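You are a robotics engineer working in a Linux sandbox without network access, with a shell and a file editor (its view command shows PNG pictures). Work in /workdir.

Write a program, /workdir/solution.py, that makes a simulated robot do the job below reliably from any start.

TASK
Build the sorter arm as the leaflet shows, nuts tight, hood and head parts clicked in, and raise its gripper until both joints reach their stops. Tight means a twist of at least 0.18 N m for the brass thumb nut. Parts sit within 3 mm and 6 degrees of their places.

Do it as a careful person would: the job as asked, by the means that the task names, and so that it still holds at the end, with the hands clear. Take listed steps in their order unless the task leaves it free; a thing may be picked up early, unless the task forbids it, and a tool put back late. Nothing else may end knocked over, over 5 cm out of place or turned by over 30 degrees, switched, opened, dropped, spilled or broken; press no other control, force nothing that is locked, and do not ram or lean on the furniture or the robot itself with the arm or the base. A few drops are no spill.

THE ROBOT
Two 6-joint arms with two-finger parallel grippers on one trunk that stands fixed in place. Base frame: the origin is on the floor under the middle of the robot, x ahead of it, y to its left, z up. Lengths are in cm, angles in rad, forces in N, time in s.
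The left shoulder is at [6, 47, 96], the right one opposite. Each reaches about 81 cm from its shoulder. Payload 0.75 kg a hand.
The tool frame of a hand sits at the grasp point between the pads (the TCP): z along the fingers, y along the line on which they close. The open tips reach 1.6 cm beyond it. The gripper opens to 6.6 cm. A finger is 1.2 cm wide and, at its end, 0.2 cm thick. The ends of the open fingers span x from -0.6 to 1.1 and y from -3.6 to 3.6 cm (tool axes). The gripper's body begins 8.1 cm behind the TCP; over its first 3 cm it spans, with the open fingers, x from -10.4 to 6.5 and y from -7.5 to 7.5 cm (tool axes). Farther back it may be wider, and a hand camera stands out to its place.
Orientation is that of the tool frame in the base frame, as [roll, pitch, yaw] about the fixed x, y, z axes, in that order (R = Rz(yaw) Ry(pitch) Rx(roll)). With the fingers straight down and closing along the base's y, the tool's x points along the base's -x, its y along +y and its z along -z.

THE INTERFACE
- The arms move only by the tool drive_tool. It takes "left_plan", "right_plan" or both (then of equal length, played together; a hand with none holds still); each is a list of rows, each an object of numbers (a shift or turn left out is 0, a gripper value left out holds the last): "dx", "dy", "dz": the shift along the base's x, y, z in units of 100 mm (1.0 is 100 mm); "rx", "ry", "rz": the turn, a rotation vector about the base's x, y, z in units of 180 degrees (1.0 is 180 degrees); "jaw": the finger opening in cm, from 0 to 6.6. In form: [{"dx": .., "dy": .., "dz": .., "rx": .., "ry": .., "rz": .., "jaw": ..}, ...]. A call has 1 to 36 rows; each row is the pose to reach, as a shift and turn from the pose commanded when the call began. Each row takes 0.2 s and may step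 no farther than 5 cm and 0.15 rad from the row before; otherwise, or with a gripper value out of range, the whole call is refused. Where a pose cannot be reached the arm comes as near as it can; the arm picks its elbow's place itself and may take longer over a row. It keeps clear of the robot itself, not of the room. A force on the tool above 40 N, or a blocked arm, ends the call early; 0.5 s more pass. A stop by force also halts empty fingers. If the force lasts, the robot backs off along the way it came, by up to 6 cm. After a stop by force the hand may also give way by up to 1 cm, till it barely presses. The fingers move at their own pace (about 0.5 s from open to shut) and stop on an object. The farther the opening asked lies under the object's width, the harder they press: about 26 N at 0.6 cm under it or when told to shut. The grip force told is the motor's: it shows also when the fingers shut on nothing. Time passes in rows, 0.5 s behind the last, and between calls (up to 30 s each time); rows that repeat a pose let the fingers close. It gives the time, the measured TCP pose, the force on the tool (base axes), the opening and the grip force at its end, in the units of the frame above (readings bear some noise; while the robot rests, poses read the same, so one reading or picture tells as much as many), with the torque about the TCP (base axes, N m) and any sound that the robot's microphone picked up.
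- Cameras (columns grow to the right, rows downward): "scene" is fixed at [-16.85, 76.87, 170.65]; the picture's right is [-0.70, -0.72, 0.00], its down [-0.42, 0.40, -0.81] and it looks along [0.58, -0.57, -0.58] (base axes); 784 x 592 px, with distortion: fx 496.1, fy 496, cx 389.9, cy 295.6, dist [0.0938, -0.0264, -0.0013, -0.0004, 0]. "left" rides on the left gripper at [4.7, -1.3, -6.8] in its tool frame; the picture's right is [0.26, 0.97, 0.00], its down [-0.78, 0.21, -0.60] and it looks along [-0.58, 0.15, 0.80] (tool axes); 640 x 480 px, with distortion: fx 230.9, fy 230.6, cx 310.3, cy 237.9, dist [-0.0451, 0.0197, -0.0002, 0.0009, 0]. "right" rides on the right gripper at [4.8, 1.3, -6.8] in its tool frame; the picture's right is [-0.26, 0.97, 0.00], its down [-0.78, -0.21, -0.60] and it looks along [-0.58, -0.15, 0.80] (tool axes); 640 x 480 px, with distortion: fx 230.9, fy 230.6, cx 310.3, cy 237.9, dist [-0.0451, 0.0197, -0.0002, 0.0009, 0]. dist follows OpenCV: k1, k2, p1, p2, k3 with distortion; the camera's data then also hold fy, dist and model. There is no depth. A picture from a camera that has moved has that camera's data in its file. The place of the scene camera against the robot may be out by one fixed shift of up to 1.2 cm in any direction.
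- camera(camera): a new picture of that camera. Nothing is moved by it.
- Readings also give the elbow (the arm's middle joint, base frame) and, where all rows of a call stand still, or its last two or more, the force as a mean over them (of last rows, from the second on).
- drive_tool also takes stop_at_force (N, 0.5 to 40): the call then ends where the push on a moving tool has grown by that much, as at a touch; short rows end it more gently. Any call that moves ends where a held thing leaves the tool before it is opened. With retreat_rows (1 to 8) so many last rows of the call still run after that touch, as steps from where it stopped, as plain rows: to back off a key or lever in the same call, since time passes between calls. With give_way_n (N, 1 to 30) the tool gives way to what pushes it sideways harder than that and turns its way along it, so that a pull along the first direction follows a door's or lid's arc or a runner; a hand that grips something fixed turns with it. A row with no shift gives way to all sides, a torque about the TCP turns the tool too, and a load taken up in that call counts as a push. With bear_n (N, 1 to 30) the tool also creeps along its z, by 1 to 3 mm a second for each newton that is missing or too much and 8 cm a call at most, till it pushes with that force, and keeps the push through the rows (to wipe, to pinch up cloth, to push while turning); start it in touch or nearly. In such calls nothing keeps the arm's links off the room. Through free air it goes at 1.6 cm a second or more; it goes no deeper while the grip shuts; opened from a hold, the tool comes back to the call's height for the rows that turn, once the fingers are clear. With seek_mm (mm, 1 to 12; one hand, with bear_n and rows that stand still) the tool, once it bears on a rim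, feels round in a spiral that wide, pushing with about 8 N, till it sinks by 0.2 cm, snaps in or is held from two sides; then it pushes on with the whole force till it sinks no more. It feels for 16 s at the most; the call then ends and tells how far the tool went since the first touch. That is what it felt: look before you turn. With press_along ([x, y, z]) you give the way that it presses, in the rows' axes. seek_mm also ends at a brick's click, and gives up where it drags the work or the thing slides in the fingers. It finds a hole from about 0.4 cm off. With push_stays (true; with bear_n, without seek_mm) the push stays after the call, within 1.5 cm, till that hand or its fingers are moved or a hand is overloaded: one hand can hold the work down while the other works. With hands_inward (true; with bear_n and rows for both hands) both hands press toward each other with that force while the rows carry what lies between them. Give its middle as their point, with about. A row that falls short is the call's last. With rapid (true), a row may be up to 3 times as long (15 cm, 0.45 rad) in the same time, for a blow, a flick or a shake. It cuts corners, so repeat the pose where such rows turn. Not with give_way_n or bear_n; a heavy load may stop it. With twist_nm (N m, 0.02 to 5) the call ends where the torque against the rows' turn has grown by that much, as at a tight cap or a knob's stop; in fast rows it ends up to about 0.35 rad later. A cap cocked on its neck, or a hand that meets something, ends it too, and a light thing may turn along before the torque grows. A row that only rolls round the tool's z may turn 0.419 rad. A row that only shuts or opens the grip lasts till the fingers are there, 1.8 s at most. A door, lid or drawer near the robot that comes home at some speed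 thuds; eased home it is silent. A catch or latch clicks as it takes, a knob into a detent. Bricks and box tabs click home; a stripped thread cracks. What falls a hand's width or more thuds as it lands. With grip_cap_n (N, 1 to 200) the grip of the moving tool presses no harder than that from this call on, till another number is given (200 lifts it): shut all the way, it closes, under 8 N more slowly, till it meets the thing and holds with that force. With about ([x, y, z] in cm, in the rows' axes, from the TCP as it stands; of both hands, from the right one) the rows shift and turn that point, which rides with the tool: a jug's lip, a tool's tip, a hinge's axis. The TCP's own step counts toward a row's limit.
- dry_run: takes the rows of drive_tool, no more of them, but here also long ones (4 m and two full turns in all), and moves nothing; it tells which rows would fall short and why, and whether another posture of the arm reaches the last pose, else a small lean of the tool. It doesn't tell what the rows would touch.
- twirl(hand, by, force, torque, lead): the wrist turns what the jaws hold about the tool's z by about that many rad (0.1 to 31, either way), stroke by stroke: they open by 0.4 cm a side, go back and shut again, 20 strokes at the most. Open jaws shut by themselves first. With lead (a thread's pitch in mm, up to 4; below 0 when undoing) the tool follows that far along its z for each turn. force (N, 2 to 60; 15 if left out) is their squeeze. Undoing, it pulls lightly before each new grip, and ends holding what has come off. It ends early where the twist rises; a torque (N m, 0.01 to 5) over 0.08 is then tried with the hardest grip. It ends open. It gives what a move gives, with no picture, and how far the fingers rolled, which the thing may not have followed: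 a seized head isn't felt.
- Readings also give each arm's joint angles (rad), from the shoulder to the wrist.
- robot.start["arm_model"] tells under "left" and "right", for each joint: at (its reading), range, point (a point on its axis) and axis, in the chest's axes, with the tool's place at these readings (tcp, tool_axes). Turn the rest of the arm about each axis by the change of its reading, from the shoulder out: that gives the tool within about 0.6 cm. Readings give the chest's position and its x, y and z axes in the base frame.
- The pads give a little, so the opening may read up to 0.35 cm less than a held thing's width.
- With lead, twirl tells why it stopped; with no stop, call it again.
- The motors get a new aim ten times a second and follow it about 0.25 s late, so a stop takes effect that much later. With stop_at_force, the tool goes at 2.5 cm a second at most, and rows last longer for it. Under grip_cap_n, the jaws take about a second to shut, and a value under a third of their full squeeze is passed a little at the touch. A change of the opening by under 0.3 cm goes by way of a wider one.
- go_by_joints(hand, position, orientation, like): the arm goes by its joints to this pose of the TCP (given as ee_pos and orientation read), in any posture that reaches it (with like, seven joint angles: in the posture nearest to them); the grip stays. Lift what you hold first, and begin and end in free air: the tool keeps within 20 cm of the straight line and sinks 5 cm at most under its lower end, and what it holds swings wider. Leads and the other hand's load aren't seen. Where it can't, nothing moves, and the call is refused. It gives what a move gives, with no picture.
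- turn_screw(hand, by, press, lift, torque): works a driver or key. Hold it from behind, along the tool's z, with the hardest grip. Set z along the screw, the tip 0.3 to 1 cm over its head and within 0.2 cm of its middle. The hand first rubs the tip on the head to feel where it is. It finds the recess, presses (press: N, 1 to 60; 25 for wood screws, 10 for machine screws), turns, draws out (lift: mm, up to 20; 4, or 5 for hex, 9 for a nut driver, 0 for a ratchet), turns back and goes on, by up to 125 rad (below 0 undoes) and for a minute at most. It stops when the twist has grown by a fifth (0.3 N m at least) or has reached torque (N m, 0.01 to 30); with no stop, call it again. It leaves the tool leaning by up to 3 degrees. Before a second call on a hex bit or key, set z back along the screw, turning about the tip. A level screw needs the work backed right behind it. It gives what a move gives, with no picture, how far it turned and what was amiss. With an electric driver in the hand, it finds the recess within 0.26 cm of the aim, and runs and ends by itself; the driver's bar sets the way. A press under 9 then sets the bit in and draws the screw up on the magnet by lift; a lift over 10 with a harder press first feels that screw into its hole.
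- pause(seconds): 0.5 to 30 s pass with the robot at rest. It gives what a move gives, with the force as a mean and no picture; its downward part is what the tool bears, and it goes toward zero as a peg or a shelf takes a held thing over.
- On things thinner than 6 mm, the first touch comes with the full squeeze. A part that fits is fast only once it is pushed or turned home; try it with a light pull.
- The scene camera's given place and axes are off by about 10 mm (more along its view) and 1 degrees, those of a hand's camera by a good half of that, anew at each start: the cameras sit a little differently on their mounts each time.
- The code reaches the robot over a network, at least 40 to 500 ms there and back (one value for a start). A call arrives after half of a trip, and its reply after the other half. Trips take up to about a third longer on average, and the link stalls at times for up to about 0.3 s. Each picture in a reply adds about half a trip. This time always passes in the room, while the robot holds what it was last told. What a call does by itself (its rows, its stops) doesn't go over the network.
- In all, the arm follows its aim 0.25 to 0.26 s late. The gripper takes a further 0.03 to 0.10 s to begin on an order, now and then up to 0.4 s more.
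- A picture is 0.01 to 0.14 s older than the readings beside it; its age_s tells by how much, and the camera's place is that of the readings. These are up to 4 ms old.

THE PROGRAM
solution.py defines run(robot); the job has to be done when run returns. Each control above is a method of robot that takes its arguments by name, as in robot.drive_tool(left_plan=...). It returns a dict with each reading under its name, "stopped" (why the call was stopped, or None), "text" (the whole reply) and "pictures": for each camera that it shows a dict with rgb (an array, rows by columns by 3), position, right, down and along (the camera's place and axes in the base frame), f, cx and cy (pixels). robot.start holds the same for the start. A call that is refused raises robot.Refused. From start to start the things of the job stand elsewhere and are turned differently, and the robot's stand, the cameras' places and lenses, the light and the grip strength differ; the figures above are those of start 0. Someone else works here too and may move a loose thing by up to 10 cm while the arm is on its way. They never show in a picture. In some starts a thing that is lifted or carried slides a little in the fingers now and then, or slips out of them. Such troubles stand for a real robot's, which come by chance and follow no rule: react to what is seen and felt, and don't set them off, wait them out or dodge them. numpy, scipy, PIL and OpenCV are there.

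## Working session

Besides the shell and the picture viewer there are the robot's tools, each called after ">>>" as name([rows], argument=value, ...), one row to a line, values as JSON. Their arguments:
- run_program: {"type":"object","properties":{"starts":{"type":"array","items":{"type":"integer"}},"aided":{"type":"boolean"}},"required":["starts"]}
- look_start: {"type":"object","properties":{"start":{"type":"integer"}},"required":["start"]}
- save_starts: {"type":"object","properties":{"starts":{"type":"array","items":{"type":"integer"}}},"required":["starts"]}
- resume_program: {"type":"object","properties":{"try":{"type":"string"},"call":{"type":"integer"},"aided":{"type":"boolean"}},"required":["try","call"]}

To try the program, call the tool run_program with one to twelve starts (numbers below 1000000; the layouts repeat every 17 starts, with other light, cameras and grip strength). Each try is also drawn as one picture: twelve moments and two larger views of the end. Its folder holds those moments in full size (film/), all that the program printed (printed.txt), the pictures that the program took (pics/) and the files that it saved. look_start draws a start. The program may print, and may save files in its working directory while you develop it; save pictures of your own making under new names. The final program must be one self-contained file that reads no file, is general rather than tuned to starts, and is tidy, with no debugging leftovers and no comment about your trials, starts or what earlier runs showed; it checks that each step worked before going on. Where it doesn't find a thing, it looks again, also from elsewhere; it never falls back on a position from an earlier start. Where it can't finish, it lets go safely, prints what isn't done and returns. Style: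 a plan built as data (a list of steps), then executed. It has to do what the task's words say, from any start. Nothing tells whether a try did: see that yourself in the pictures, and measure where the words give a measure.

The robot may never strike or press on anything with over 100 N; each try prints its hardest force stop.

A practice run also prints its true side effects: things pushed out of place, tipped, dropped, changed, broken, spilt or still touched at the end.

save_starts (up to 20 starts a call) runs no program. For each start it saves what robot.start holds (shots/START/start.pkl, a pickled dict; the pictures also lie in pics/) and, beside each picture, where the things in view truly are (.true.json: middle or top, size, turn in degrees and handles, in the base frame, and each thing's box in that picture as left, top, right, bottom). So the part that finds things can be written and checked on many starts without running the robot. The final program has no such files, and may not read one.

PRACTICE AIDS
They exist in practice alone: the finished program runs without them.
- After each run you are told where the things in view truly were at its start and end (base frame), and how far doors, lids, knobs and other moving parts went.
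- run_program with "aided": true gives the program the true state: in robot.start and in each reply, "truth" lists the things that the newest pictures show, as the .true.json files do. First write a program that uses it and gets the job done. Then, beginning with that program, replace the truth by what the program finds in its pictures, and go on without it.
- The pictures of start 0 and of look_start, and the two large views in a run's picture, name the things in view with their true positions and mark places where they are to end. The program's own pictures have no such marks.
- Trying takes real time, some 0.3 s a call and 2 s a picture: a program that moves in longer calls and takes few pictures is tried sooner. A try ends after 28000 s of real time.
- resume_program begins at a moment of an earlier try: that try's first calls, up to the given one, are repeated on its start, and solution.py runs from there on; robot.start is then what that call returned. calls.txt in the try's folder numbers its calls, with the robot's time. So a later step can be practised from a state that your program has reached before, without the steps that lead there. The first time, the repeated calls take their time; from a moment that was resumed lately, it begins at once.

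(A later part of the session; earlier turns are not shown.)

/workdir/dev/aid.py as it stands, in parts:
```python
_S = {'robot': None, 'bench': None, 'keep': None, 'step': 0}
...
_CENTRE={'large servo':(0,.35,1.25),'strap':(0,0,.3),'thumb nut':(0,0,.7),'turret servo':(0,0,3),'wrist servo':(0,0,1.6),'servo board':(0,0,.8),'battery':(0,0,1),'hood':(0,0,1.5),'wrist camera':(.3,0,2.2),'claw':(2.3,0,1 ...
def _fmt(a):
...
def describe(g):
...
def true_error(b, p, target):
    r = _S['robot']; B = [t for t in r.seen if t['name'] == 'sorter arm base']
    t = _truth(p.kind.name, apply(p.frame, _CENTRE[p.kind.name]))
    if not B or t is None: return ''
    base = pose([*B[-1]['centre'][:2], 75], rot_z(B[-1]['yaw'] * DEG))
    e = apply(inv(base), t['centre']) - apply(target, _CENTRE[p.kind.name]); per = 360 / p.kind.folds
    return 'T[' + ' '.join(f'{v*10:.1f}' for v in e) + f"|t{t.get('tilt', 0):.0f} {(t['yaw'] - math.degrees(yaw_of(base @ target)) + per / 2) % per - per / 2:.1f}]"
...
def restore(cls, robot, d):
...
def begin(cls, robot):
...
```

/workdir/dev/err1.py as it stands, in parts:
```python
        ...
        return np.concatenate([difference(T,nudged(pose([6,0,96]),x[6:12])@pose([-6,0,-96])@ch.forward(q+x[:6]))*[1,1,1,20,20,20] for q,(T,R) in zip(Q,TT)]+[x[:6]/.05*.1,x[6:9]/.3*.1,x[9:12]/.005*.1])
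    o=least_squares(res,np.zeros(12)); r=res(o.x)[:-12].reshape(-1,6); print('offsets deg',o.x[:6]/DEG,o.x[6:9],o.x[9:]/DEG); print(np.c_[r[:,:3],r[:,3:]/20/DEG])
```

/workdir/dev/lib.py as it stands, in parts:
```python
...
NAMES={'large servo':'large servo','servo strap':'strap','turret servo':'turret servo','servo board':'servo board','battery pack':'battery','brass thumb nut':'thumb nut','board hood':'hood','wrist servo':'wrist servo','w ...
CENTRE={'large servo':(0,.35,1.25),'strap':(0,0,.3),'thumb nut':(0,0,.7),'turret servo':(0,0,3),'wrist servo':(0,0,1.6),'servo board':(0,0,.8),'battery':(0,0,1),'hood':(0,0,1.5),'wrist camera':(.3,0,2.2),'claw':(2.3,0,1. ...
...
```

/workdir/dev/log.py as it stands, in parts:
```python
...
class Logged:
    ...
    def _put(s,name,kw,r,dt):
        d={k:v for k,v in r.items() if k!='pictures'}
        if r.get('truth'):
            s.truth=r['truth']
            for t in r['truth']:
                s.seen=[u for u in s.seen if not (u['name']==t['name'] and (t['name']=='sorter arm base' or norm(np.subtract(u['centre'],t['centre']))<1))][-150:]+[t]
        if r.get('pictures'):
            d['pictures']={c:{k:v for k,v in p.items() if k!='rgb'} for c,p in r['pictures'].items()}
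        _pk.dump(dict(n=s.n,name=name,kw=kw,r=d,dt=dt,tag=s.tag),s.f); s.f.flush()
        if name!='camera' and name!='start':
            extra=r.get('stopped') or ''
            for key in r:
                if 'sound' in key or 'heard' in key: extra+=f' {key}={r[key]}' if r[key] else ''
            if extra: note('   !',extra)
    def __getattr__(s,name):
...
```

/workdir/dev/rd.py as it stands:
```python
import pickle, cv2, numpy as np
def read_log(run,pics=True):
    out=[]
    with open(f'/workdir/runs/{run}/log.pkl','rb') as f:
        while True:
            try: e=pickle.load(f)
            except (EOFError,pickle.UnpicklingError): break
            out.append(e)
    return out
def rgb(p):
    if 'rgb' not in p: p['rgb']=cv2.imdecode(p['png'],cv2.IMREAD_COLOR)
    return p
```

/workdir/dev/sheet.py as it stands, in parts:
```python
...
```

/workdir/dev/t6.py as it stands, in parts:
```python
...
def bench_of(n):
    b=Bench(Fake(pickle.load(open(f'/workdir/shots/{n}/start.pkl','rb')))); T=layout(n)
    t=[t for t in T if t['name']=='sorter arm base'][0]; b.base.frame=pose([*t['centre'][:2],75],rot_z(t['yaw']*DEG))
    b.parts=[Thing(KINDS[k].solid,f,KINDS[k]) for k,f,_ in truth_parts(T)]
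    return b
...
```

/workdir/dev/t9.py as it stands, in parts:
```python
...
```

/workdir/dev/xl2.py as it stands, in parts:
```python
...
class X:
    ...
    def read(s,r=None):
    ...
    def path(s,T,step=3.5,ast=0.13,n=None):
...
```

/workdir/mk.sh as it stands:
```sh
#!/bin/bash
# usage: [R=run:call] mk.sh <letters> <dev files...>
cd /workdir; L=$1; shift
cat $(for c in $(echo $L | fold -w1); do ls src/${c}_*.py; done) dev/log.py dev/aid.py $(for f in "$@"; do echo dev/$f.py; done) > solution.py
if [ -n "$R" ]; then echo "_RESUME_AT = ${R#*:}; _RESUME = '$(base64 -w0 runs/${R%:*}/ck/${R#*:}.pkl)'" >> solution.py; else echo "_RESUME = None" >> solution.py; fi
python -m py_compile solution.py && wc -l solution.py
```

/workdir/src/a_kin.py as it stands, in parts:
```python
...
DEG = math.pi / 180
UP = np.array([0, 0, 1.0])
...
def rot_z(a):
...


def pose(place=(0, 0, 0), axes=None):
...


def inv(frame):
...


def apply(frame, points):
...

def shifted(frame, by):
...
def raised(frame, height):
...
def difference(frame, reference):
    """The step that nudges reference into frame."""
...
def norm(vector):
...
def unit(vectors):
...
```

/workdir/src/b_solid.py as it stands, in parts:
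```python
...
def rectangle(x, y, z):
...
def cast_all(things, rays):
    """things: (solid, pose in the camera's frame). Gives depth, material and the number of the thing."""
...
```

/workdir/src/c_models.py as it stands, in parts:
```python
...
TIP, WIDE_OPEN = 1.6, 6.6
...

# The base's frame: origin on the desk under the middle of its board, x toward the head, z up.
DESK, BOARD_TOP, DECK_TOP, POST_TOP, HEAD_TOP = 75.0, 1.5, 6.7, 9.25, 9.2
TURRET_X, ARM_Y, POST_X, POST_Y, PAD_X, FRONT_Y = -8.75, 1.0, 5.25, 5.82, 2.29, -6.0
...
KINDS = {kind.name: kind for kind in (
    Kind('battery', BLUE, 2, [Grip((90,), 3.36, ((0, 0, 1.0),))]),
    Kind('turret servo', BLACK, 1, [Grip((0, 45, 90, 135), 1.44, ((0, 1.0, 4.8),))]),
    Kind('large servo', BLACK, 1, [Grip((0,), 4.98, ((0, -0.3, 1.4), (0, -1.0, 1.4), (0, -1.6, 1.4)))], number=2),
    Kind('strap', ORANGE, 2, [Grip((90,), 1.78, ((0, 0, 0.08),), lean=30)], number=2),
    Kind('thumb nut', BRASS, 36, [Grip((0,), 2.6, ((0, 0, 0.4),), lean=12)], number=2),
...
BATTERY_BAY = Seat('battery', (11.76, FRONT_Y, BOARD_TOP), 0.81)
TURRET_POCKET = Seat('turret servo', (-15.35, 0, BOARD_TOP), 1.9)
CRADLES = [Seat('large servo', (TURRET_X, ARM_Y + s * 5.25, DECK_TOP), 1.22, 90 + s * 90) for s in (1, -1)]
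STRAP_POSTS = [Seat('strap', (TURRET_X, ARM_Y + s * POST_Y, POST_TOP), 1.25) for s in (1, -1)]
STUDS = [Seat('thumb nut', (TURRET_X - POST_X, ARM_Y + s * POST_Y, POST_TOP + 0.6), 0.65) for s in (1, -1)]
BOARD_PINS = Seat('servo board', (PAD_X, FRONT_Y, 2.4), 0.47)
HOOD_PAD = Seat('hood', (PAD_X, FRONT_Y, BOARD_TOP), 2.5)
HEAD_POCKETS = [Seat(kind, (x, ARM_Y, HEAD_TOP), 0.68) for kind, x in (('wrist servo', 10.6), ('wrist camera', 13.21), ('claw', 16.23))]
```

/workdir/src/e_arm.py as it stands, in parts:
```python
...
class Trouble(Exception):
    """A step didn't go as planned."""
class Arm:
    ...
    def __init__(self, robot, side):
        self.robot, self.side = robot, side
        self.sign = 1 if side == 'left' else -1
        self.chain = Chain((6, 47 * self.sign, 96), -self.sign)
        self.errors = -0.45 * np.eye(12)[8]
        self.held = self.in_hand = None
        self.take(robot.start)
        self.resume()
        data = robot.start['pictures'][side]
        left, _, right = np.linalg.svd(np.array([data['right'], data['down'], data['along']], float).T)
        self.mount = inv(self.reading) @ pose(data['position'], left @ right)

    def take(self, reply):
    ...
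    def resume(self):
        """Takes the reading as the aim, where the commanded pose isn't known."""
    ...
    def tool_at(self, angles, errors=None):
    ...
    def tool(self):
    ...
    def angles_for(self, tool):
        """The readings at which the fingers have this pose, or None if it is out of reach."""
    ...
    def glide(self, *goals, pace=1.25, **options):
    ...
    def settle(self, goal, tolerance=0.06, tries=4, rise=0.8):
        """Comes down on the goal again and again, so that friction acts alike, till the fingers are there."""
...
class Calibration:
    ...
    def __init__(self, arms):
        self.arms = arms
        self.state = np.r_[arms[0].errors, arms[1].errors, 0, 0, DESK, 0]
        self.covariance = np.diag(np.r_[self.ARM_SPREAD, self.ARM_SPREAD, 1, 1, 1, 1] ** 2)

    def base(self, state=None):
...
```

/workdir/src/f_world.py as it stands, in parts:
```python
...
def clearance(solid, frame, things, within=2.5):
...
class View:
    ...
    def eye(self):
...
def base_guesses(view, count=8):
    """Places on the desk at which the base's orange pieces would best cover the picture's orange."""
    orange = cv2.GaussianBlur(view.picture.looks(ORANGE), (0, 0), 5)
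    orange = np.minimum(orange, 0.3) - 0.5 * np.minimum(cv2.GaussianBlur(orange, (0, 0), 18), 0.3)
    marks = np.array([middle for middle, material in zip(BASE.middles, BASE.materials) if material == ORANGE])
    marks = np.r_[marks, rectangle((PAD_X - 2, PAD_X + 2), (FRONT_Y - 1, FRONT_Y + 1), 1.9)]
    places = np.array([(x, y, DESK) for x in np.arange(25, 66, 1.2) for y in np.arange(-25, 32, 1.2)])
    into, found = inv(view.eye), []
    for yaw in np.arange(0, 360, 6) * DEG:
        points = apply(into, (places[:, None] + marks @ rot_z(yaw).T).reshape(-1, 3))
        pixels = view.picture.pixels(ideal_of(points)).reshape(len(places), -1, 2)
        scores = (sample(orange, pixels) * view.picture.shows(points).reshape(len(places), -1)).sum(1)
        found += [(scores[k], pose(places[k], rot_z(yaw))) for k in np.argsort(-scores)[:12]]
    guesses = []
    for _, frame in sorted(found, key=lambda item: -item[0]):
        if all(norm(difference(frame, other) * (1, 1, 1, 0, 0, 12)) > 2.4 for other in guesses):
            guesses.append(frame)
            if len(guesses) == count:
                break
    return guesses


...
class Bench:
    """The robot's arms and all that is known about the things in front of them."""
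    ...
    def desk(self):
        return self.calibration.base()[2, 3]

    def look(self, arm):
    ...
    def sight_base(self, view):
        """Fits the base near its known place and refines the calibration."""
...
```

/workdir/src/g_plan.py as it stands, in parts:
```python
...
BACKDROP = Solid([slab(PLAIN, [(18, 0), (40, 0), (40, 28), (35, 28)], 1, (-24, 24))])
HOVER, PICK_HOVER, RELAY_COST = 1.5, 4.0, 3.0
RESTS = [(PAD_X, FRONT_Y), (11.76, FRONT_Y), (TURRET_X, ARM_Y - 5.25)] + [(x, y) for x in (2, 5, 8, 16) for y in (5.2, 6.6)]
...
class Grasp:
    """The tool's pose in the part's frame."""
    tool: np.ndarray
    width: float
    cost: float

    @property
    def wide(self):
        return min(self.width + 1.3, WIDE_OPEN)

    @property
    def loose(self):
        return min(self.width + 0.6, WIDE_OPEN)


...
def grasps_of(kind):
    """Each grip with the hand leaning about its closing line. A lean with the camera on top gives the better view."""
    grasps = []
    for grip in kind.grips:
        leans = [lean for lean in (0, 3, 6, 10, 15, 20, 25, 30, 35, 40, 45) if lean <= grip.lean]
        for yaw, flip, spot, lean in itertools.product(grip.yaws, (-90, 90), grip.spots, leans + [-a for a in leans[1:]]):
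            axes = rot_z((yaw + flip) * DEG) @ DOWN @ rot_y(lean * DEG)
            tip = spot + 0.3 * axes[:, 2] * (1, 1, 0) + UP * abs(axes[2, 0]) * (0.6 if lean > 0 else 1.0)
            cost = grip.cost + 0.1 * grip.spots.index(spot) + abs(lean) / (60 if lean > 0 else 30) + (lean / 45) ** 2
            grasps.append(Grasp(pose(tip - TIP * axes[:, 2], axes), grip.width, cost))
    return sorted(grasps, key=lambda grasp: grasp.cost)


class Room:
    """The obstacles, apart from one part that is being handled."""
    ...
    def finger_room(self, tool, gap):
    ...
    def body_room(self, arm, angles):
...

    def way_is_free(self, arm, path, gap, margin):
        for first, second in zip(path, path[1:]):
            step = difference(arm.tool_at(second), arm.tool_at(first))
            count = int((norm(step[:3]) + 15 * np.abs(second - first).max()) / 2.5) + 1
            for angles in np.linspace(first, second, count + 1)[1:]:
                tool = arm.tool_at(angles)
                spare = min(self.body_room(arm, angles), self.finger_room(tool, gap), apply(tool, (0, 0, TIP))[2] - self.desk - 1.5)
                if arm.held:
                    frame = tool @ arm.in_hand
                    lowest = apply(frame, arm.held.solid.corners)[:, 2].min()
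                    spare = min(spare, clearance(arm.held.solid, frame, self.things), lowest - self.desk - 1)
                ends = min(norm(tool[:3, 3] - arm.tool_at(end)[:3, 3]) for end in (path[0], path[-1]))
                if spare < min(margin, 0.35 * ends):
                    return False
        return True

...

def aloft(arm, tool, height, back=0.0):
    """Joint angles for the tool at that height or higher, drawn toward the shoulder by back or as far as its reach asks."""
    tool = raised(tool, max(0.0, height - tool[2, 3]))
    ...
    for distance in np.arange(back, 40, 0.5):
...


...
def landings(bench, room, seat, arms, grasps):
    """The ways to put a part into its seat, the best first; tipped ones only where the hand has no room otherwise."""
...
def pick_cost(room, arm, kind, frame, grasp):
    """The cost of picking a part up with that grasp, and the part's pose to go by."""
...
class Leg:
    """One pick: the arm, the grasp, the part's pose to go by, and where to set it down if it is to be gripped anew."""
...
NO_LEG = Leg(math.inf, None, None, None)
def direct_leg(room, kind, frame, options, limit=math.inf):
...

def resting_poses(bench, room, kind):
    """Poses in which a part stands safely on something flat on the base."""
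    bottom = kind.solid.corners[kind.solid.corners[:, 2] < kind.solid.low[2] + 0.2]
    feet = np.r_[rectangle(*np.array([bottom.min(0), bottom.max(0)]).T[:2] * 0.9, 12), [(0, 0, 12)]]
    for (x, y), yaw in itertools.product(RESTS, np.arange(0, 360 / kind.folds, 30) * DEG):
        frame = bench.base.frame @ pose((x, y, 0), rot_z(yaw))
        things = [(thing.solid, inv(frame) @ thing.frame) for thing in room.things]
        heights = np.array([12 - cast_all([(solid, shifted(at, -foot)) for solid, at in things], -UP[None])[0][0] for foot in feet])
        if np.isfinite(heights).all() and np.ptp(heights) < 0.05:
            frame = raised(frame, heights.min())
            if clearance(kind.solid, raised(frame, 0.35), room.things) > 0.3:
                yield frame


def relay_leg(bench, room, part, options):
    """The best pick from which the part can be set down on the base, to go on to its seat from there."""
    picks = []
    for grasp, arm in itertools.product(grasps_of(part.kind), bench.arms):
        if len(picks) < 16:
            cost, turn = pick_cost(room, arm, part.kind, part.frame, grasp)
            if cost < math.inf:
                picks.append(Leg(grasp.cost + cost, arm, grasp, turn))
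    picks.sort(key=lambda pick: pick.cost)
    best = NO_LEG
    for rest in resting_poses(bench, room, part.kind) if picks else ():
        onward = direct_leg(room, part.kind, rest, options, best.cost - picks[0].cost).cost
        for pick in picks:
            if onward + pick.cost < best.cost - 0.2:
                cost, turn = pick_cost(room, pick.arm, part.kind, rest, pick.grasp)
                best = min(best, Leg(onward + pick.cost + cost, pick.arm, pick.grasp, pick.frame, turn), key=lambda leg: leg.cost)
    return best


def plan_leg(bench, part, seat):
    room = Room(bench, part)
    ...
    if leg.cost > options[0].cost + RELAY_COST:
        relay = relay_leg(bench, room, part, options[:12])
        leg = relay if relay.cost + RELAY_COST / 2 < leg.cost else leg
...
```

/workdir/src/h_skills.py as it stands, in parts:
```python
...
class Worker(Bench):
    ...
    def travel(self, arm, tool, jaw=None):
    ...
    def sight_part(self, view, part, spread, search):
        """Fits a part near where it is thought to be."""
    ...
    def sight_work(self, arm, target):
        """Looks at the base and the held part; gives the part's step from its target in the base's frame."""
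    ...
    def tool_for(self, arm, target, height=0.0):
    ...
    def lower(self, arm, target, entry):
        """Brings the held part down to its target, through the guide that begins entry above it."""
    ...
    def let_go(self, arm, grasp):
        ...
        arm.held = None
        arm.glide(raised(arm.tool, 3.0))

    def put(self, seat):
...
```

```bash
cd /workdir && cat >> dev/lib.py <<'EOF'
exec(open('/workdir/dev/log.py').read()); exec(open('/workdir/dev/aid.py').read())
def note(*a): print(*[_fmt(x) for x in a])
def mark(*a): pass
def keep(*a): pass
class Dummy:
    def __init__(s): s.start={}; s.truth=[]; s.seen=[]; s.n=0
def load(run,n=None):
    if n is None: n=max(int(os.path.basename(f)[:-4]) for f in glob.glob(f'/workdir/runs/{run}/ck/*.pkl'))
    _S['robot']=r=Dummy(); return restore(Worker,r,pickle.load(open(f'/workdir/runs/{run}/ck/{n}.pkl','rb')))
def picdata(run,n):
    f=[x for x in glob.glob(f'/workdir/runs/{run}/pics/{n:03d}_*.png') if 'scene' not in x][0]
    d=json.load(open(f[:-4]+'.json')); d['rgb']=cv2.imread(f)[...,::-1].copy(); return d
def read_fits(run):
    out=[]
    with open(f'/workdir/runs/{run}/fits.pkl','rb') as f:
        while True:
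            try: out.append(pickle.load(f))
            except (EOFError,pickle.UnpicklingError): return out
EOF
cat > dev/u1.py <<'EOF'
from lib import *
for run in ('010_start21','010_start20','010_start16'):
    b=load(run); print(b.calibration.state[24:], [a.errors[6:] for a in b.arms])
    for p in b.parts:
        c=apply(p.frame,_CENTRE[p.kind.name]) if 0 else apply(p.frame,CENTRE[p.kind.name]); T=[t for t in b.robot.seen if NAMES.get(t['name'])==p.kind.name]
        t=min(T,key=lambda t:norm(t['centre']-c)); print(p.kind.name[:7],np.round(c-t['centre'],1),end=' ')
    print()
    arm=b.arms[0]; seat=CRADLES[0]; tool=b.tool_for(arm,seat.frame,seat.entry+HOVER); room=Room(b,arm.held); g=arm.angles_for(tool)
    print('goal',tool[:3,3],room.body_room(arm,g),room.finger_room(tool,round(arm.gap,1)),clearance(arm.held.solid,tool@arm.in_hand,room.things))
EOF
cd dev && python u1.py; cat ../runs/010_start21/pics/033_right.json | head -c 700
```

```text
[41.39  5.98 75.12 -1.57] [array([-0.  ,  0.3 , -0.35, -0.07, -0.  , -0.01]), array([ 0.  , -0.3 , -0.58, -0.15,  0.01,  0.02])]
thumb n [-0.3 -0.1 -0.3] battery [-0.   0.  -0.5] large s [-0.   0.  -0.5] large s [-0.2  0.1 -0.7] thumb n [-0.4  0.2 -0.1] strap [-0.1  0.1 -0.7] strap [-0.1  0.1 -0.7] turret  [-0.2 -0.2 -0.6] claw [-0.3 -0.2 -0.3] servo b [-0.1 -0.1 -0.6] hood [-0.3  0.1 -0.3] wrist c [-0.2  0.  -0.1] wrist s [-0.1 -0.2 -0.4] 
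goal [48.28 14.7  87.61] 2.5 1.808122075954989 0.018474125637815586
[46.31  6.07 75.23 -1.57] [array([ 0.13,  0.13, -0.24, -0.14,  0.01, -0.  ]), array([-0.13, -0.13, -0.72, -0.22,  0.05,  0.03])]
hood [ 0.2 -0.1 -0.7] battery [-0.2  0.  -0.4] large s [-0.3  0.2 -0.3] wrist c [ 0.2 -0.1 -0.4] thumb n [-0.3  0.2 -0.4] large s [-0.4  0.1 -0.5] strap [-0.2  0.3 -0.8] wrist s [-0.3 -0.2 -0.1] strap [-0.3  0.2 -0.6] claw [-0.1  0.1  0.3] turret  [ 0.  -0.2 -0.3] thumb n [-0.5 -0.1  0.2] servo b [ 0.2 -0.  -0.7] 
goal [52.7  14.9  87.57] 1.7489710915611592 0.7968514505946283 0.04225562851685405
[37.12  5.66 75.12 -1.57] [array([-0.01,  0.  , -0.24, -0.08, -0.06, -0.01]), array([-0.  ,  0.  , -0.69, -0.05,  0.01, -0.01])]
battery [ 0.6 -0.4 -0.5] hood [ 0.6 -0.6 -0.8] large s [ 0.6 -0.4 -0.5] large s [ 0.7 -0.3 -0.7] strap [ 0.7 -0.1 -0.9] strap [ 0.7 -0.1 -0.9] thumb n [ 0.6 -0.2 -0.2] thumb n [ 0.4 -0.4 -0.1] claw [ 0.4 -0.5 -0.5] wrist c [ 0.2 -0.4  0. ] wrist s [ 0.6 -0.5 -0.1] turret  [ 0.5 -0.5 -0.5] servo b [ 0.6 -0.6 -0.6] 
goal [43.71 14.4  87.47] 1.8245652713031544 0.8567041589986386 0.017466759812021948cat: ../runs/010_start21/pics/033_right.json: No such file or directory
```

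```bash
cd /workdir && python - <<'EOF'
import re
def sub(f,a,b,n=1):
    s=open(f).read(); assert a in s,(f,a); open(f,'w').write(s.replace(a,b) if n==0 else s.replace(a,b,n))
sub('src/c_models.py',"""# The base's frame: origin on the desk under the middle of its board, x toward the head, z up.
DESK, BOARD_TOP,""","""# The base's frame: origin under the middle of its board, FEET above the desk; x toward the head, z up.
DESK, FEET = 75.0, 0.6
BOARD_TOP,""")
sub('src/c_models.py',"= 75.0, 1.5, 6.7, 9.25, 9.2","= 1.5, 6.7, 9.25, 9.2")
sub('src/e_arm.py',"-0.45 * np.eye(12)[8]","np.zeros(12)")
sub('src/e_arm.py',"0, 0, DESK, 0]","0, 0, DESK + FEET, 0]")
sub('src/e_arm.py',"self.ARM_SPREAD, 1, 1, 1, 1]","self.ARM_SPREAD, 1, 1, 0.1, 1]")
sub('src/f_world.py',"[(x, y, DESK) for","[(x, y, DESK + FEET) for")
sub('src/f_world.py',"return self.calibration.base()[2, 3]","return self.calibration.base()[2, 3] - FEET")
sub('dev/aid.py',"[:2], 75]","[:2], 75.6]"); sub('dev/t6.py',"[:2],75]","[:2],75.6]"); sub('dev/lib.py',"[:2],75]","[:2],75.6]")
sub('dev/t6.py',"b=Bench(","b=Worker(")
s=open('src/g_plan.py').read()
i=s.index('    def way_is_free'); j=s.index('def aloft')
s=s[:i]+'''    def spare(self, arm, angles):
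        """The clearance of the hand and of what it holds."""
        tool = arm.tool_at(angles)
        spare = min(self.body_room(arm, angles) + 0.5, self.finger_room(tool, round(arm.gap, 1)), apply(tool, (0, 0, TIP))[2] - self.desk - 1)
        if arm.held:
            frame = tool @ arm.in_hand
            lowest = apply(frame, arm.held.solid.corners)[:, 2].min()
            spare = min(spare, clearance(arm.held.solid, frame, self.things), lowest - self.desk - 1)
        return spare

    def way_out(self, arm, start):
        """Joint angles along the straight line on which the hand gets clear soonest."""
        tool, first, ways = arm.tool_at(start), self.spare(arm, start), []
        for slope, heading in [(0, 0), *itertools.product((0.3, 0.9), np.arange(0, 360, 45) * DEG)]:
            path, spares = [start], [first]
            while len(path) < 8 and spares[-1] < FREE:
                angles = arm.angles_for(shifted(tool, 1.2 * len(path) * unit(rot_z(heading) @ (slope, 0, 1))))
                if angles is None:
                    break
                path.append(angles)
                spares.append(min(self.spare(arm, angles), FREE))
            ways.append((sum(FREE - spare for spare in spares) + (9 - len(path)) * (FREE - spares[-1])
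                         + 10 * (first - min(spares)) + slope, path))
            if not slope and spares[-1] >= FREE and len(path) < 4:
                break
        return min(ways, key=lambda way: way[0])[1]

    def way_is_free(self, arm, path, margin):
        ends = [(arm.tool_at(end)[:3, 3], self.spare(arm, end)) for end in (path[0], path[-1])]
        for first, second in zip(path, path[1:]):
            step = difference(arm.tool_at(second), arm.tool_at(first))
            count = int((norm(step[:3]) + 15 * np.abs(second - first).max()) / 2.5) + 1
            for angles in np.linspace(first, second, count + 1)[1:]:
                place = arm.tool_at(angles)[:3, 3]
                if self.spare(arm, angles) < min(margin, *(spare - 0.2 + 0.1 * norm(place - end) for end, spare in ends)):
                    return False
        return True

    def way(self, arm, goal):
        """Joint angles that lead to the goal: out into free air, across (higher up if need be) and in."""
        leave, enter = self.way_out(arm, arm.aim), self.way_out(arm, goal)
        ends = leave[-1], enter[-1]
        for margin in (FREE, 1.2, 0.6):
            for height, back in ((0, 0), (8, 0), (14, 0), (8, 8), (19, 0), (14, 8), (24, 0), (24, 8), (30, 4), (30, 12)):
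                vias = [aloft(arm, arm.tool_at(end), self.desk + height, back) for end in ends]
                if all(via is not None for via in vias) and self.way_is_free(arm, [ends[0], *vias, ends[1]], margin):
                    return [*leave, *vias, *enter[::-1]]
        raise Trouble(f'no free way for the {arm.side} arm')


'''+s[j:]
s=s.replace("HOVER, PICK_HOVER, RELAY_COST = 1.5, 4.0, 3.0","HOVER, PICK_HOVER, FREE, RELAY_COST = 1.5, 4.0, 2.0, 3.0")
i=s.index('def resting_poses'); j=s.index('def plan_leg')
s=s[:i]+'''def resting_poses(bench, room, kind):
    """Poses in which a part stands safely on something flat on the base."""
    bottom = kind.solid.corners[kind.solid.corners[:, 2] < kind.solid.low[2] + 0.2]
    feet = np.r_[rectangle(*np.clip(0.9 * np.array([bottom.min(0), bottom.max(0)]).T[:2], -1.3, 1.3), 12), [(0, 0, 12)]]
    for (x, y), yaw in itertools.product(RESTS, np.arange(0, 360 / kind.folds, 30) * DEG):
        frame = bench.base.frame @ pose((x, y, 0), rot_z(yaw))
        things = [(thing.solid, inv(frame) @ thing.frame) for thing in room.things]
        heights = np.array([12 - cast_all([(solid, shifted(at, -foot)) for solid, at in things], -UP[None])[0][0] for foot in feet])
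        if np.isfinite(heights).all() and np.ptp(heights) < 0.05:
            frame = raised(frame, heights.min() - kind.solid.low[2])
            if clearance(kind.solid, raised(frame, 0.35), room.things) > 0.3:
                yield frame


def relay_leg(bench, room, part, options):
    """The best pick from which the part can be set down on the base, to go on to its seat from there."""
    picks = []
    for grasp, arm in itertools.product(grasps_of(part.kind), bench.arms):
        cost, turn = pick_cost(room, arm, part.kind, part.frame, grasp) if grasp.lean % 10 == 0 else (math.inf, None)
        if cost < math.inf:
            picks.append(Leg(grasp.cost + cost, arm, grasp, turn))
    picks.sort(key=lambda pick: pick.cost)
    best = NO_LEG
    for rest in resting_poses(bench, room, part.kind) if picks else ():
        onward = direct_leg(room, part.kind, rest, options, best.cost - picks[0].cost - 0.3).cost
        for pick in picks:
            if onward + pick.cost < best.cost - 0.3:
                cost, turn = pick_cost(room, pick.arm, part.kind, rest, pick.grasp)
                best = min(best, Leg(onward + pick.cost + cost, pick.arm, pick.grasp, pick.frame, turn), key=lambda leg: leg.cost)
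    return best


'''+s[j:]
s=s.replace("relay_leg(bench, room, part, options[:12])","relay_leg(bench, room, part, options)")
s=s.replace("    width: float\n    cost: float\n","    width: float\n    lean: int\n    cost: float\n").replace("grip.width, cost))","grip.width, lean, cost))")
open('src/g_plan.py','w').write(s)
EOF
cd dev; (python t9.py 0 1 2 3 4 5 6 7 8 > ../v/o1.txt 2>&1 &) ; python t9.py 9 10 11 12 13 14 15 16 > ../v/o2.txt 2>&1; sleep 20; cat ../v/o1.txt ../v/o2.txt
```

```text
0 tuvo r-90/-20=2.7>(12,-6) l-0/20=1.2 | bary r-0/-10=2.2 | lavo l90/0=1.9 | lavo l90/10=0.9 | stap l-0/15=1.3 | stap l-0/0=1.2 | thut l-90/-3=0.3 | thut l-90/0=0.0 | serd r-0/-10=3.0>(12,-6) l90/20=1.3 | hood r180/30=5.0 | wrvo r90/40=2.4 | wrra r180/25=2.0 | claw r180/25=1.5 | 10s
1 tuvo r-90/-10=2.6>(12,-6) l135/-30=1.7 | bary r-0/-3=1.6 | lavo l-90/10=3.5 | lavo l90/10=0.9 | stap l-0/25=1.8 | stap l-0/0=1.1 | thut l-90/-10=0.4 | thut l-90/0=0.0 | serd r90/35=1.5 | hood r-0/-30=4.8 | wrvo r180/30=2.1 | wrra r180/25=0.9 | claw r180/15=1.1 | 8s
2 tuvo r180/30=2.0>(-9,-4) l-45/0=0.3 | bary r-0/-3=1.7 | lavo l-90/10=3.1 | lavo l90/10=0.9 | stap l-0/20=1.4 | stap l-0/0=1.0 | thut l90/3=0.1 | thut l-90/0=0.0 | serd r90/20=0.9 | hood r-0/-30=4.8 | wrvo r180/6=1.2 | wrra r-0/0=0.1 | claw r-0/0=0.6 | 8s
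3 tuvo r-90/0=2.0>(12,-6) l-0/25=1.6 | bary r-0/-3=1.7 | lavo l-90/0=0.7 | lavo l-90/0=0.7 | stap l-0/3=1.1 | stap l-0/0=1.0 | thut l-90/0=0.0 | thut l90/0=0.0 | serd r90/20=1.1 | hood r-0/-30=4.7 | wrvo r90/-20=3.2>(12,-6) r180/20=1.9 | wrra r180/6=0.1 | claw r-0/0=0.7 | 11s
4 tuvo r-0/10=1.6[4s]>(12,-6) l-0/15=1.0 | bary r-0/-3=1.7 | lavo l-90/0=0.6 | lavo l90/10=0.9 | stap l-0/0=1.0 | stap l-0/0=1.0 | thut l-90/0=0.0 | thut l90/0=0.0 | serd r180/0=1.8>(12,-6) r90/20=0.8 | hood r180/30=4.8 | wrvo r-0/-3=1.2 | wrra r-0/0=0.2 | claw r-0/0=0.8 | 12s
5 tuvo r90/30=3.1>(2,-6) l-0/30=1.4 | bary r-0/-3=1.5 | lavo l-90/15=6.0 | lavo l90/10=0.9 | stap l-0/30=2.5 | stap l-0/0=1.1 | thut l90/10=0.9 | thut l-90/0=0.1 | serd r-0/0=1.5>(12,-6) r90/20=0.8 | hood r-0/-30=4.7 | wrvo r180/15=1.6 | wrra r180/10=0.5 | claw r-0/0=0.7 | 8s
6 tuvo r90/0=0.9[4s]>(12,-6) l-45/0=0.4 | bary r-0/-3=1.6 | lavo l-90/0=0.7 | lavo l-90/0=0.9 | stap l-0/0=1.0 | stap l-0/0=1.0 | thut l-90/0=0.0 | thut l90/0=0.0 | serd r90/30=1.5 | hood r-0/-30=4.7 | wrvo r90/40=2.2 | wrra r-0/-6=0.4 | claw r180/0=0.7 | 11s
7 tuvo r-90/0=1.3[4s]>(12,-6) l-0/15=1.0 | bary r-0/-3=1.7 | lavo l-90/0=0.7 | lavo l90/10=0.9 | stap l-0/0=1.0 | stap l-0/0=1.0 | thut l90/0=0.0 | thut l-90/0=0.0 | serd r90/20=0.7 | hood r-0/-30=4.7 | wrvo r-0/-3=1.3 | wrra r-0/0=0.0 | claw r-0/0=0.8 | 11s
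8 tuvo r-90/-10=1.7[5s]>(12,-6) l180/-6=0.7 | bary r-0/-3=1.6 | lavo l-90/0=0.7 | lavo l90/10=0.9 | stap l-0/0=1.0 | stap l-0/0=1.0 | thut l90/0=0.0 | thut l90/0=0.0 | serd r90/40=2.3 | hood r-0/-30=4.7 | wrvo r180/25=1.8 | wrra r180/20=0.6 | claw r-0/-10=1.1 | 10s
9 tuvo r-90/0=1.9>(12,-6) l-45/35=1.7 | bary r-0/-3=1.6 | lavo l90/0=1.2 | lavo l-90/0=0.8 | stap l-0/0=1.0 | stap l-0/0=1.0 | thut l90/0=0.2 | thut l-90/0=0.0 | serd r90/20=0.9 | hood r-0/-30=4.8 | wrvo r-0/-3=1.2 | wrra r-0/0=0.2 | claw r-0/0=0.8 | 10s
10 tuvo r90/0=2.2>(12,-6) l-0/30=1.6 | bary r-0/-3=1.7 | lavo l-90/0=0.8 | lavo l-90/0=0.9 | stap l-0/3=1.1 | stap l-0/0=1.0 | thut l90/0=0.0 | thut l90/0=0.0 | serd r90/20=0.9 | hood r-0/-30=4.8 | wrvo r180/15=1.4 | wrra r-0/-6=0.3 | claw r180/0=0.7 | 9s
11 tuvo r45/30=3.2>(2,-6) l-0/30=1.4 | bary r-0/-3=1.7 | lavo l-90/15=5.8 | lavo l-90/0=0.9 | stap l-0/30=2.5 | stap l-0/0=1.2 | thut l-90/-10=1.0 | thut l-90/0=0.0 | serd r-0/0=1.7>(12,-6) r90/20=0.8 | hood r-0/-30=4.8 | wrvo r180/15=1.6 | wrra r180/10=0.5 | claw absent | 7s
12 tuvo r-0/30=2.0>(-9,-4) l135/0=0.2 | bary r-0/-3=1.6 | lavo l-90/6=1.9 | lavo l90/10=0.9 | stap l-0/15=1.3 | stap l-0/0=1.0 | thut l90/0=0.0 | thut l90/0=0.1 | serd r90/20=0.7 | hood r180/30=4.9 | wrvo r-0/-3=1.3 | wrra r180/0=0.2 | claw r-0/0=0.9 | 8s
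13 tuvo r-0/0=0.9[4s]>(12,-6) l-45/0=0.4 | bary r-0/-3=1.6 | lavo l90/10=0.9 | lavo l90/10=0.9 | stap l-0/0=1.0 | stap l-0/0=1.0 | thut l-90/-3=0.4 | thut l90/0=0.1 | serd r-0/0=1.3>(12,-6) l90/20=0.9 | hood r-0/-30=4.7 | wrvo r180/15=1.6 | wrra r-0/-6=0.3 | claw r180/0=0.7 | 13s
14 tuvo r-0/0=0.8[4s]>(12,-6) l-45/0=0.4 | bary r-0/-3=1.5 | lavo l90/10=0.9 | lavo l-90/0=0.7 | stap l-0/0=1.0 | stap l-0/0=1.0 | thut l90/0=0.0 | thut l90/0=0.0 | serd r90/30=1.7 | hood r-0/-30=4.7 | wrvo r180/15=1.5 | wrra r180/6=0.2 | claw r-0/0=0.8 | 11s
15 tuvo r-0/3=0.1 | bary r180/40=6.3>(8,7) l-0/-25=4.3 | lavo l-90/0=0.7 | lavo l-90/10=3.8 | stap l-0/0=1.0 | stap l-0/-10=2.2 | thut l-90/10=0.5 | thut FAIL no hand can take it | serd FAIL no hand can take it | hood r-0/30=6.6[10s]>(8,7) l-0/-30=4.8 | wrvo r180/30=7.2[9s]>(5,7) l180/25=3.2 | wrra r180/30=3.5[7s]>(5,7) l180/30=1.5 | claw r180/40=5.1[7s]>(2,7) l180/45=2.4 | 47s
16 tuvo r-90/0=0.9[4s]>(12,-6) l180/0=0.6 | bary r-0/-3=1.7 | lavo l-90/0=0.9 | lavo l90/10=0.9 | stap l-0/0=1.0 | stap l-0/0=1.0 | thut l90/0=0.0 | thut l90/0=0.0 | serd r90/20=0.8 | hood r180/30=4.8[4s] | wrvo r180/6=1.3 | wrra r-0/0=0.2 | claw r-0/0=0.8 | 12s
```

```bash
cd /workdir && python - <<'EOF'
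def sub(f,a,b,n=1):
    s=open(f).read(); assert a in s,(f,a); open(f,'w').write(s.replace(a,b) if n==0 else s.replace(a,b,n))
sub('dev/log.py',"""                if 'sound' in key or 'heard' in key: extra+=f' {key}={r[key]}' if r[key] else ''
""","""                if not key.startswith(('left','right','chest')) and key not in ('stopped','text','t','truth','pictures'): extra+=f' {key}={r[key]}'
            for line in r.get('text','').split('\\n'):
                if line and not line.startswith(('left','right','chest','t:','stopped')) and line.split(':')[0] not in r: extra+=' // '+line
""")
sub('src/h_skills.py',"""        arm.glide(raised(arm.tool, 3.0))
""","""        clear = raised(arm.tool, 3.0)
        if arm.glide(clear):
            arm.glide(clear)
""")
EOF
cat > dev/m2.py <<'EOF'


def fetch(b, seat):
    kind = KINDS[seat.kind]
    part = next(part for part in b.parts if part.kind is kind and not part.seated)
    for _ in range(3):
        leg = plan_leg(b, part, seat)
        note(seat.kind, leg.arm.side, describe(leg.grasp), leg.cost, 'relay' * (leg.rest is not None))
        b.pick(part, leg)
        arm = leg.arm
        if leg.rest is None:
            break
        b.lower(arm, inv(b.base.frame) @ leg.rest, 0.5)
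        b.let_go(arm, leg.grasp)
    b.extra = (leg.grasp.tool, leg.grasp.width)
    mark('held')
    return part, arm, leg.grasp

def aligned(b, arm, target, entry):
    b.travel(arm, b.tool_for(arm, target, entry + HOVER))
    b.sight_work(arm, target)
    for _ in range(4):
        arm.settle(b.tool_for(arm, target, entry + 0.3))
        error = b.sight_work(arm, target)
        if norm(error[:2]) < 0.08 and norm(error[3:]) < 0.02:
            break
    mark('aligned')

def check(b, arm, part, seat):
    view = b.look(arm); b.sight_base(view)
    fit = b.sight_part(view, part, [0.3, 0.3, 0.3, 0.05, 0.05, 0.05], 0)
    note(' done', fit and fit.merit, difference(inv(b.base.frame) @ part.frame, seat.frame), true_error(b, part, seat.frame))

def force(arm): return np.array(arm.reply[arm.side + '_wrist_force'])

def nut(b, seat):
    part, arm, grasp = fetch(b, seat)
    aligned(b, arm, seat.frame, seat.entry)
    arm.glide(b.tool_for(arm, seat.frame, seat.entry - 0.6), learn=0, pace=0.5)
    b.sight_work(arm, seat.frame); mark('on')
    for _ in range(4):
        r = b.robot.twirl(hand=arm.side, by=12.5, force=15, torque=0.25, lead=1.0)
        arm.take(r); arm.resume(); arm.held = None
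        note('twirled', arm.gap, arm.angles, difference(arm.tool, b.base.frame @ seat.frame @ grasp.tool))
        check(b, arm, part, seat)
        if r['stopped']: break
    b.let_go(arm, grasp)
    part.frame, part.seated = b.base.frame @ seat.frame, True

def click(b, seat):
    part, arm, grasp = fetch(b, seat)
    target = seat.frame @ landings(b, Room(b, part), seat, [arm], [grasp])[0].cant
    aligned(b, arm, target, seat.entry)
    for depth in [seat.entry - 0.8] * (seat.entry > 1) + [-0.2, -0.8, -1.5, -2.3]:
        arm.glide(b.tool_for(arm, target, depth), learn=0, pace=0.5)
        note('  depth', depth, force(arm)); b.sight_work(arm, target)
    arm.glide(b.tool_for(arm, target, -0.2), learn=0, pace=0.5)
    b.let_go(arm, grasp)
    check(b, arm, part, seat)
    part.frame, part.seated = b.base.frame @ seat.frame, True

def run(robot):
    b = begin(Worker, robot)
    P = functools.partial
    steps = [b.find_base, b.survey] + [P(b.put, s) for s in (TURRET_POCKET, BATTERY_BAY, *CRADLES, *STRAP_POSTS)] + [P(nut, b, s) for s in STUDS] + [P(b.put, BOARD_PINS)] + [P(click, b, s) for s in [HOOD_PAD] + HEAD_POCKETS]
    try:
        while _S['step'] < len(steps):
            steps[_S['step']]()
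            _S['step'] += 1
            mark('step')
    except Trouble as e:
        note('TROUBLE', e); print(_S['step'], e)
EOF
./mk.sh abcdefgh m2
```

```text
1677 solution.py
```

>>> run_program(starts=[21,24,16], aided=true)

```text
start 21: the program ran to its end; ended at 152 s after 61 calls; force stops 0; side effects: none; picture: runs/011_start21/film.png
truly, at the start (base frame, cm): sorter arm base middle [41.5, 6.0, 81.4], turned -90.0 degrees; large servo middle [35.8, 49.3, 76.6], turned -90.0 degrees; servo strap middle [43.2, 47.1, 76.5], turned -90.0 degrees; large servo middle [34.2, 38.1, 76.6], turned 87.0 degrees; servo strap middle [48.2, 47.2, 76.5], turned -90.0 degrees; turret servo middle [33.3, -20.4, 78.4], turned -176.0 degrees; servo board middle [45.4, -17.6, 76.9], turned 141.0 degrees; battery pack middle [39.7, -29.7, 76.4], turned -90.0 degrees; brass thumb nut middle [45.3, 36.3, 76.1], turned -117.0 degrees; brass thumb nut middle [48.6, 31.3, 76.2], turned 84.0 degrees; board hood middle [39.6, -49.1, 76.5], turned -48.0 degrees; wrist servo middle [45.6, -37.8, 77.0], turned -130.0 degrees; wrist camera middle [47.0, -46.0, 77.2], turned 105.0 degrees; claw gripper middle [45.6, -30.2, 76.5], turned -96.0 degrees; upper arm middle [42.5, 10.2, 89.7], turned to -0.0 degrees (shut 0.0, open 30.0); forearm middle [42.5, -1.8, 87.8], turned to -0.0 degrees (shut 0.0, open 25.0)
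truly, at the end (base frame, cm): sorter arm base middle [41.5, 6.0, 81.4], turned -90.0 degrees; large servo middle [35.8, 49.3, 76.6], turned -90.0 degrees; servo strap middle [43.2, 47.1, 76.5], turned -90.0 degrees; large servo middle [34.2, 38.1, 76.6], turned 87.0 degrees; servo strap middle [48.2, 47.2, 76.5], turned -90.0 degrees; turret servo middle [35.6, -5.7, 80.1], turned 0.0 degrees; servo board middle [45.4, -17.6, 76.9], turned 141.0 degrees; battery pack middle [39.7, -29.7, 76.4], turned -90.0 degrees; brass thumb nut middle [45.3, 36.3, 76.1], turned -117.0 degrees; brass thumb nut middle [48.6, 31.3, 76.2], turned 84.0 degrees; board hood middle [39.6, -49.1, 76.5], turned -48.0 degrees; wrist servo middle [45.6, -37.8, 77.0], turned -130.0 degrees; wrist camera middle [47.0, -46.0, 77.2], turned 105.0 degrees; claw gripper middle [45.6, -30.2, 76.5], turned -96.0 degrees; forearm middle [42.5, -1.8, 87.8], turned to -0.0 degrees (shut 0.0, open 25.0); upper arm middle [42.5, 10.2, 89.7], turned to -0.0 degrees (shut 0.0, open 30.0)
truly, parts that move: upper arm turns from 0 (shut) to 30 (open) degrees: -0 at the start, -0 to -0 on the way, -0 at the end; forearm turns from 0 (shut) to 25 (open) degrees: -0 at the start, -0 to -0 on the way, -0 at the end
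2 it is not where it was

start 24: the program ran to its end; ended at 82 s after 35 calls; force stops 0; side effects: none; picture: runs/011_start24/film.png
truly, at the start (base frame, cm): sorter arm base middle [41.5, 6.0, 81.4], turned -90.0 degrees; large servo middle [34.3, 49.0, 76.6], turned -121.0 degrees; servo strap middle [43.6, 47.8, 76.5], turned -95.0 degrees; large servo middle [34.5, 39.6, 76.6], turned 85.0 degrees; servo strap middle [48.5, 47.3, 76.5], turned -95.0 degrees; turret servo middle [38.3, -20.0, 78.4], turned -10.0 degrees; servo board middle [41.6, -44.3, 75.8], turned 7.0 degrees; battery pack middle [34.6, -28.1, 76.4], turned -89.0 degrees; brass thumb nut middle [39.9, 37.8, 76.1], turned 83.0 degrees; brass thumb nut middle [47.1, 31.9, 76.2], turned 105.0 degrees; board hood middle [46.6, -27.2, 76.9], turned 48.0 degrees; wrist servo middle [49.9, -18.9, 77.0], turned -179.0 degrees; wrist camera middle [48.2, -50.5, 77.2], turned 165.0 degrees; claw gripper middle [36.3, -37.2, 76.5], turned 151.0 degrees; upper arm middle [42.5, 10.2, 89.7], turned to -0.0 degrees (shut 0.0, open 30.0); forearm middle [42.5, -1.8, 87.8], turned to -0.0 degrees (shut 0.0, open 25.0)
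truly, at the end (base frame, cm): sorter arm base middle [41.5, 6.0, 81.4], turned -90.0 degrees; large servo middle [34.3, 49.0, 76.6], turned -121.0 degrees; servo strap middle [43.6, 47.8, 76.5], turned -95.0 degrees; large servo middle [34.5, 39.6, 76.6], turned 85.0 degrees; servo strap middle [48.5, 47.3, 76.5], turned -95.0 degrees; turret servo middle [38.3, -20.0, 78.4], turned -10.0 degrees; servo board middle [41.6, -44.3, 75.8], turned 7.0 degrees; battery pack middle [34.6, -28.1, 76.4], turned -89.0 degrees; brass thumb nut middle [39.9, 37.8, 76.1], turned 83.0 degrees; brass thumb nut middle [47.1, 31.9, 76.2], turned 105.0 degrees; board hood middle [46.6, -27.2, 76.9], turned 48.0 degrees; wrist servo middle [49.9, -18.9, 77.0], turned -179.0 degrees; wrist camera middle [48.2, -50.5, 77.2], turned 165.0 degrees; claw gripper middle [36.3, -37.2, 76.5], turned 151.0 degrees; cream head tray middle [41.2, -28.9, 75.6], turned -89.0 degrees; forearm middle [42.5, -1.8, 87.8], turned to -0.0 degrees (shut 0.0, open 25.0)
truly, parts that move: upper arm turns from 0 (shut) to 30 (open) degrees: -0 at the start, -0 to -0 on the way, -0 at the end; forearm turns from 0 (shut) to 25 (open) degrees: -0 at the start, -0 to -0 on the way, -0 at the end
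2 it is not where it was

start 16: the program ran to its end; ended at 80 s after 37 calls; force stops 0; side effects: none; picture: runs/011_start16/film.png
truly, at the start (base frame, cm): sorter arm base middle [36.5, 6.1, 81.4], turned -90.0 degrees; large servo middle [39.4, 32.8, 76.6], turned -12.0 degrees; servo strap middle [39.1, 44.5, 76.5], turned -90.0 degrees; large servo middle [30.9, 35.5, 76.6], turned 90.0 degrees; servo strap middle [44.1, 44.5, 76.5], turned -90.0 degrees; turret servo middle [31.6, -18.6, 78.4], turned -113.0 degrees; servo board middle [43.8, -18.6, 76.9], turned 0.0 degrees; battery pack middle [29.9, -28.5, 76.4], turned -90.0 degrees; brass thumb nut middle [30.0, 56.2, 75.7], turned 150.0 degrees; brass thumb nut middle [23.5, 44.2, 75.7], turned 134.0 degrees; board hood middle [38.4, -31.7, 76.9], turned 52.0 degrees; wrist servo middle [24.8, -15.9, 76.6], turned -25.0 degrees; wrist camera middle [39.5, -50.4, 77.2], turned 111.0 degrees; claw gripper middle [29.7, -42.4, 76.5], turned -108.0 degrees; upper arm middle [37.5, 10.2, 89.7], turned to -0.0 degrees (shut 0.0, open 30.0); forearm middle [37.5, -1.8, 87.8], turned to -0.0 degrees (shut 0.0, open 25.0)
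truly, at the end (base frame, cm): sorter arm base middle [36.5, 6.1, 81.4], turned -90.0 degrees; large servo middle [39.4, 32.8, 76.6], turned -12.0 degrees; servo strap middle [39.1, 44.5, 76.5], turned -90.0 degrees; large servo middle [30.9, 35.5, 76.6], turned 90.0 degrees; servo strap middle [44.1, 44.5, 76.5], turned -90.0 degrees; turret servo middle [31.6, -18.6, 78.4], turned -114.0 degrees; servo board middle [43.8, -18.6, 76.9], turned 0.0 degrees; battery pack middle [29.9, -28.5, 76.4], turned -90.0 degrees; brass thumb nut middle [30.0, 56.2, 75.7], turned 150.0 degrees; brass thumb nut middle [23.5, 44.2, 75.7], turned 134.0 degrees; board hood middle [38.4, -31.7, 76.9], turned 52.0 degrees; wrist servo middle [24.8, -15.9, 76.6], turned -25.0 degrees; wrist camera middle [39.5, -50.4, 77.2], turned 111.0 degrees; claw gripper middle [29.7, -42.4, 76.5], turned -108.0 degrees; cream head tray middle [36.5, -29.5, 75.6], turned -90.0 degrees; forearm middle [37.5, -1.8, 87.8], turned to -0.0 degrees (shut 0.0, open 25.0)
truly, parts that move: upper arm turns from 0 (shut) to 30 (open) degrees: -0 at the start, -0 to -0 on the way, -0 at the end; forearm turns from 0 (shut) to 25 (open) degrees: -0 at the start, -0 to -0 on the way, -0 at the end
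2 the fingers did not close on it
```

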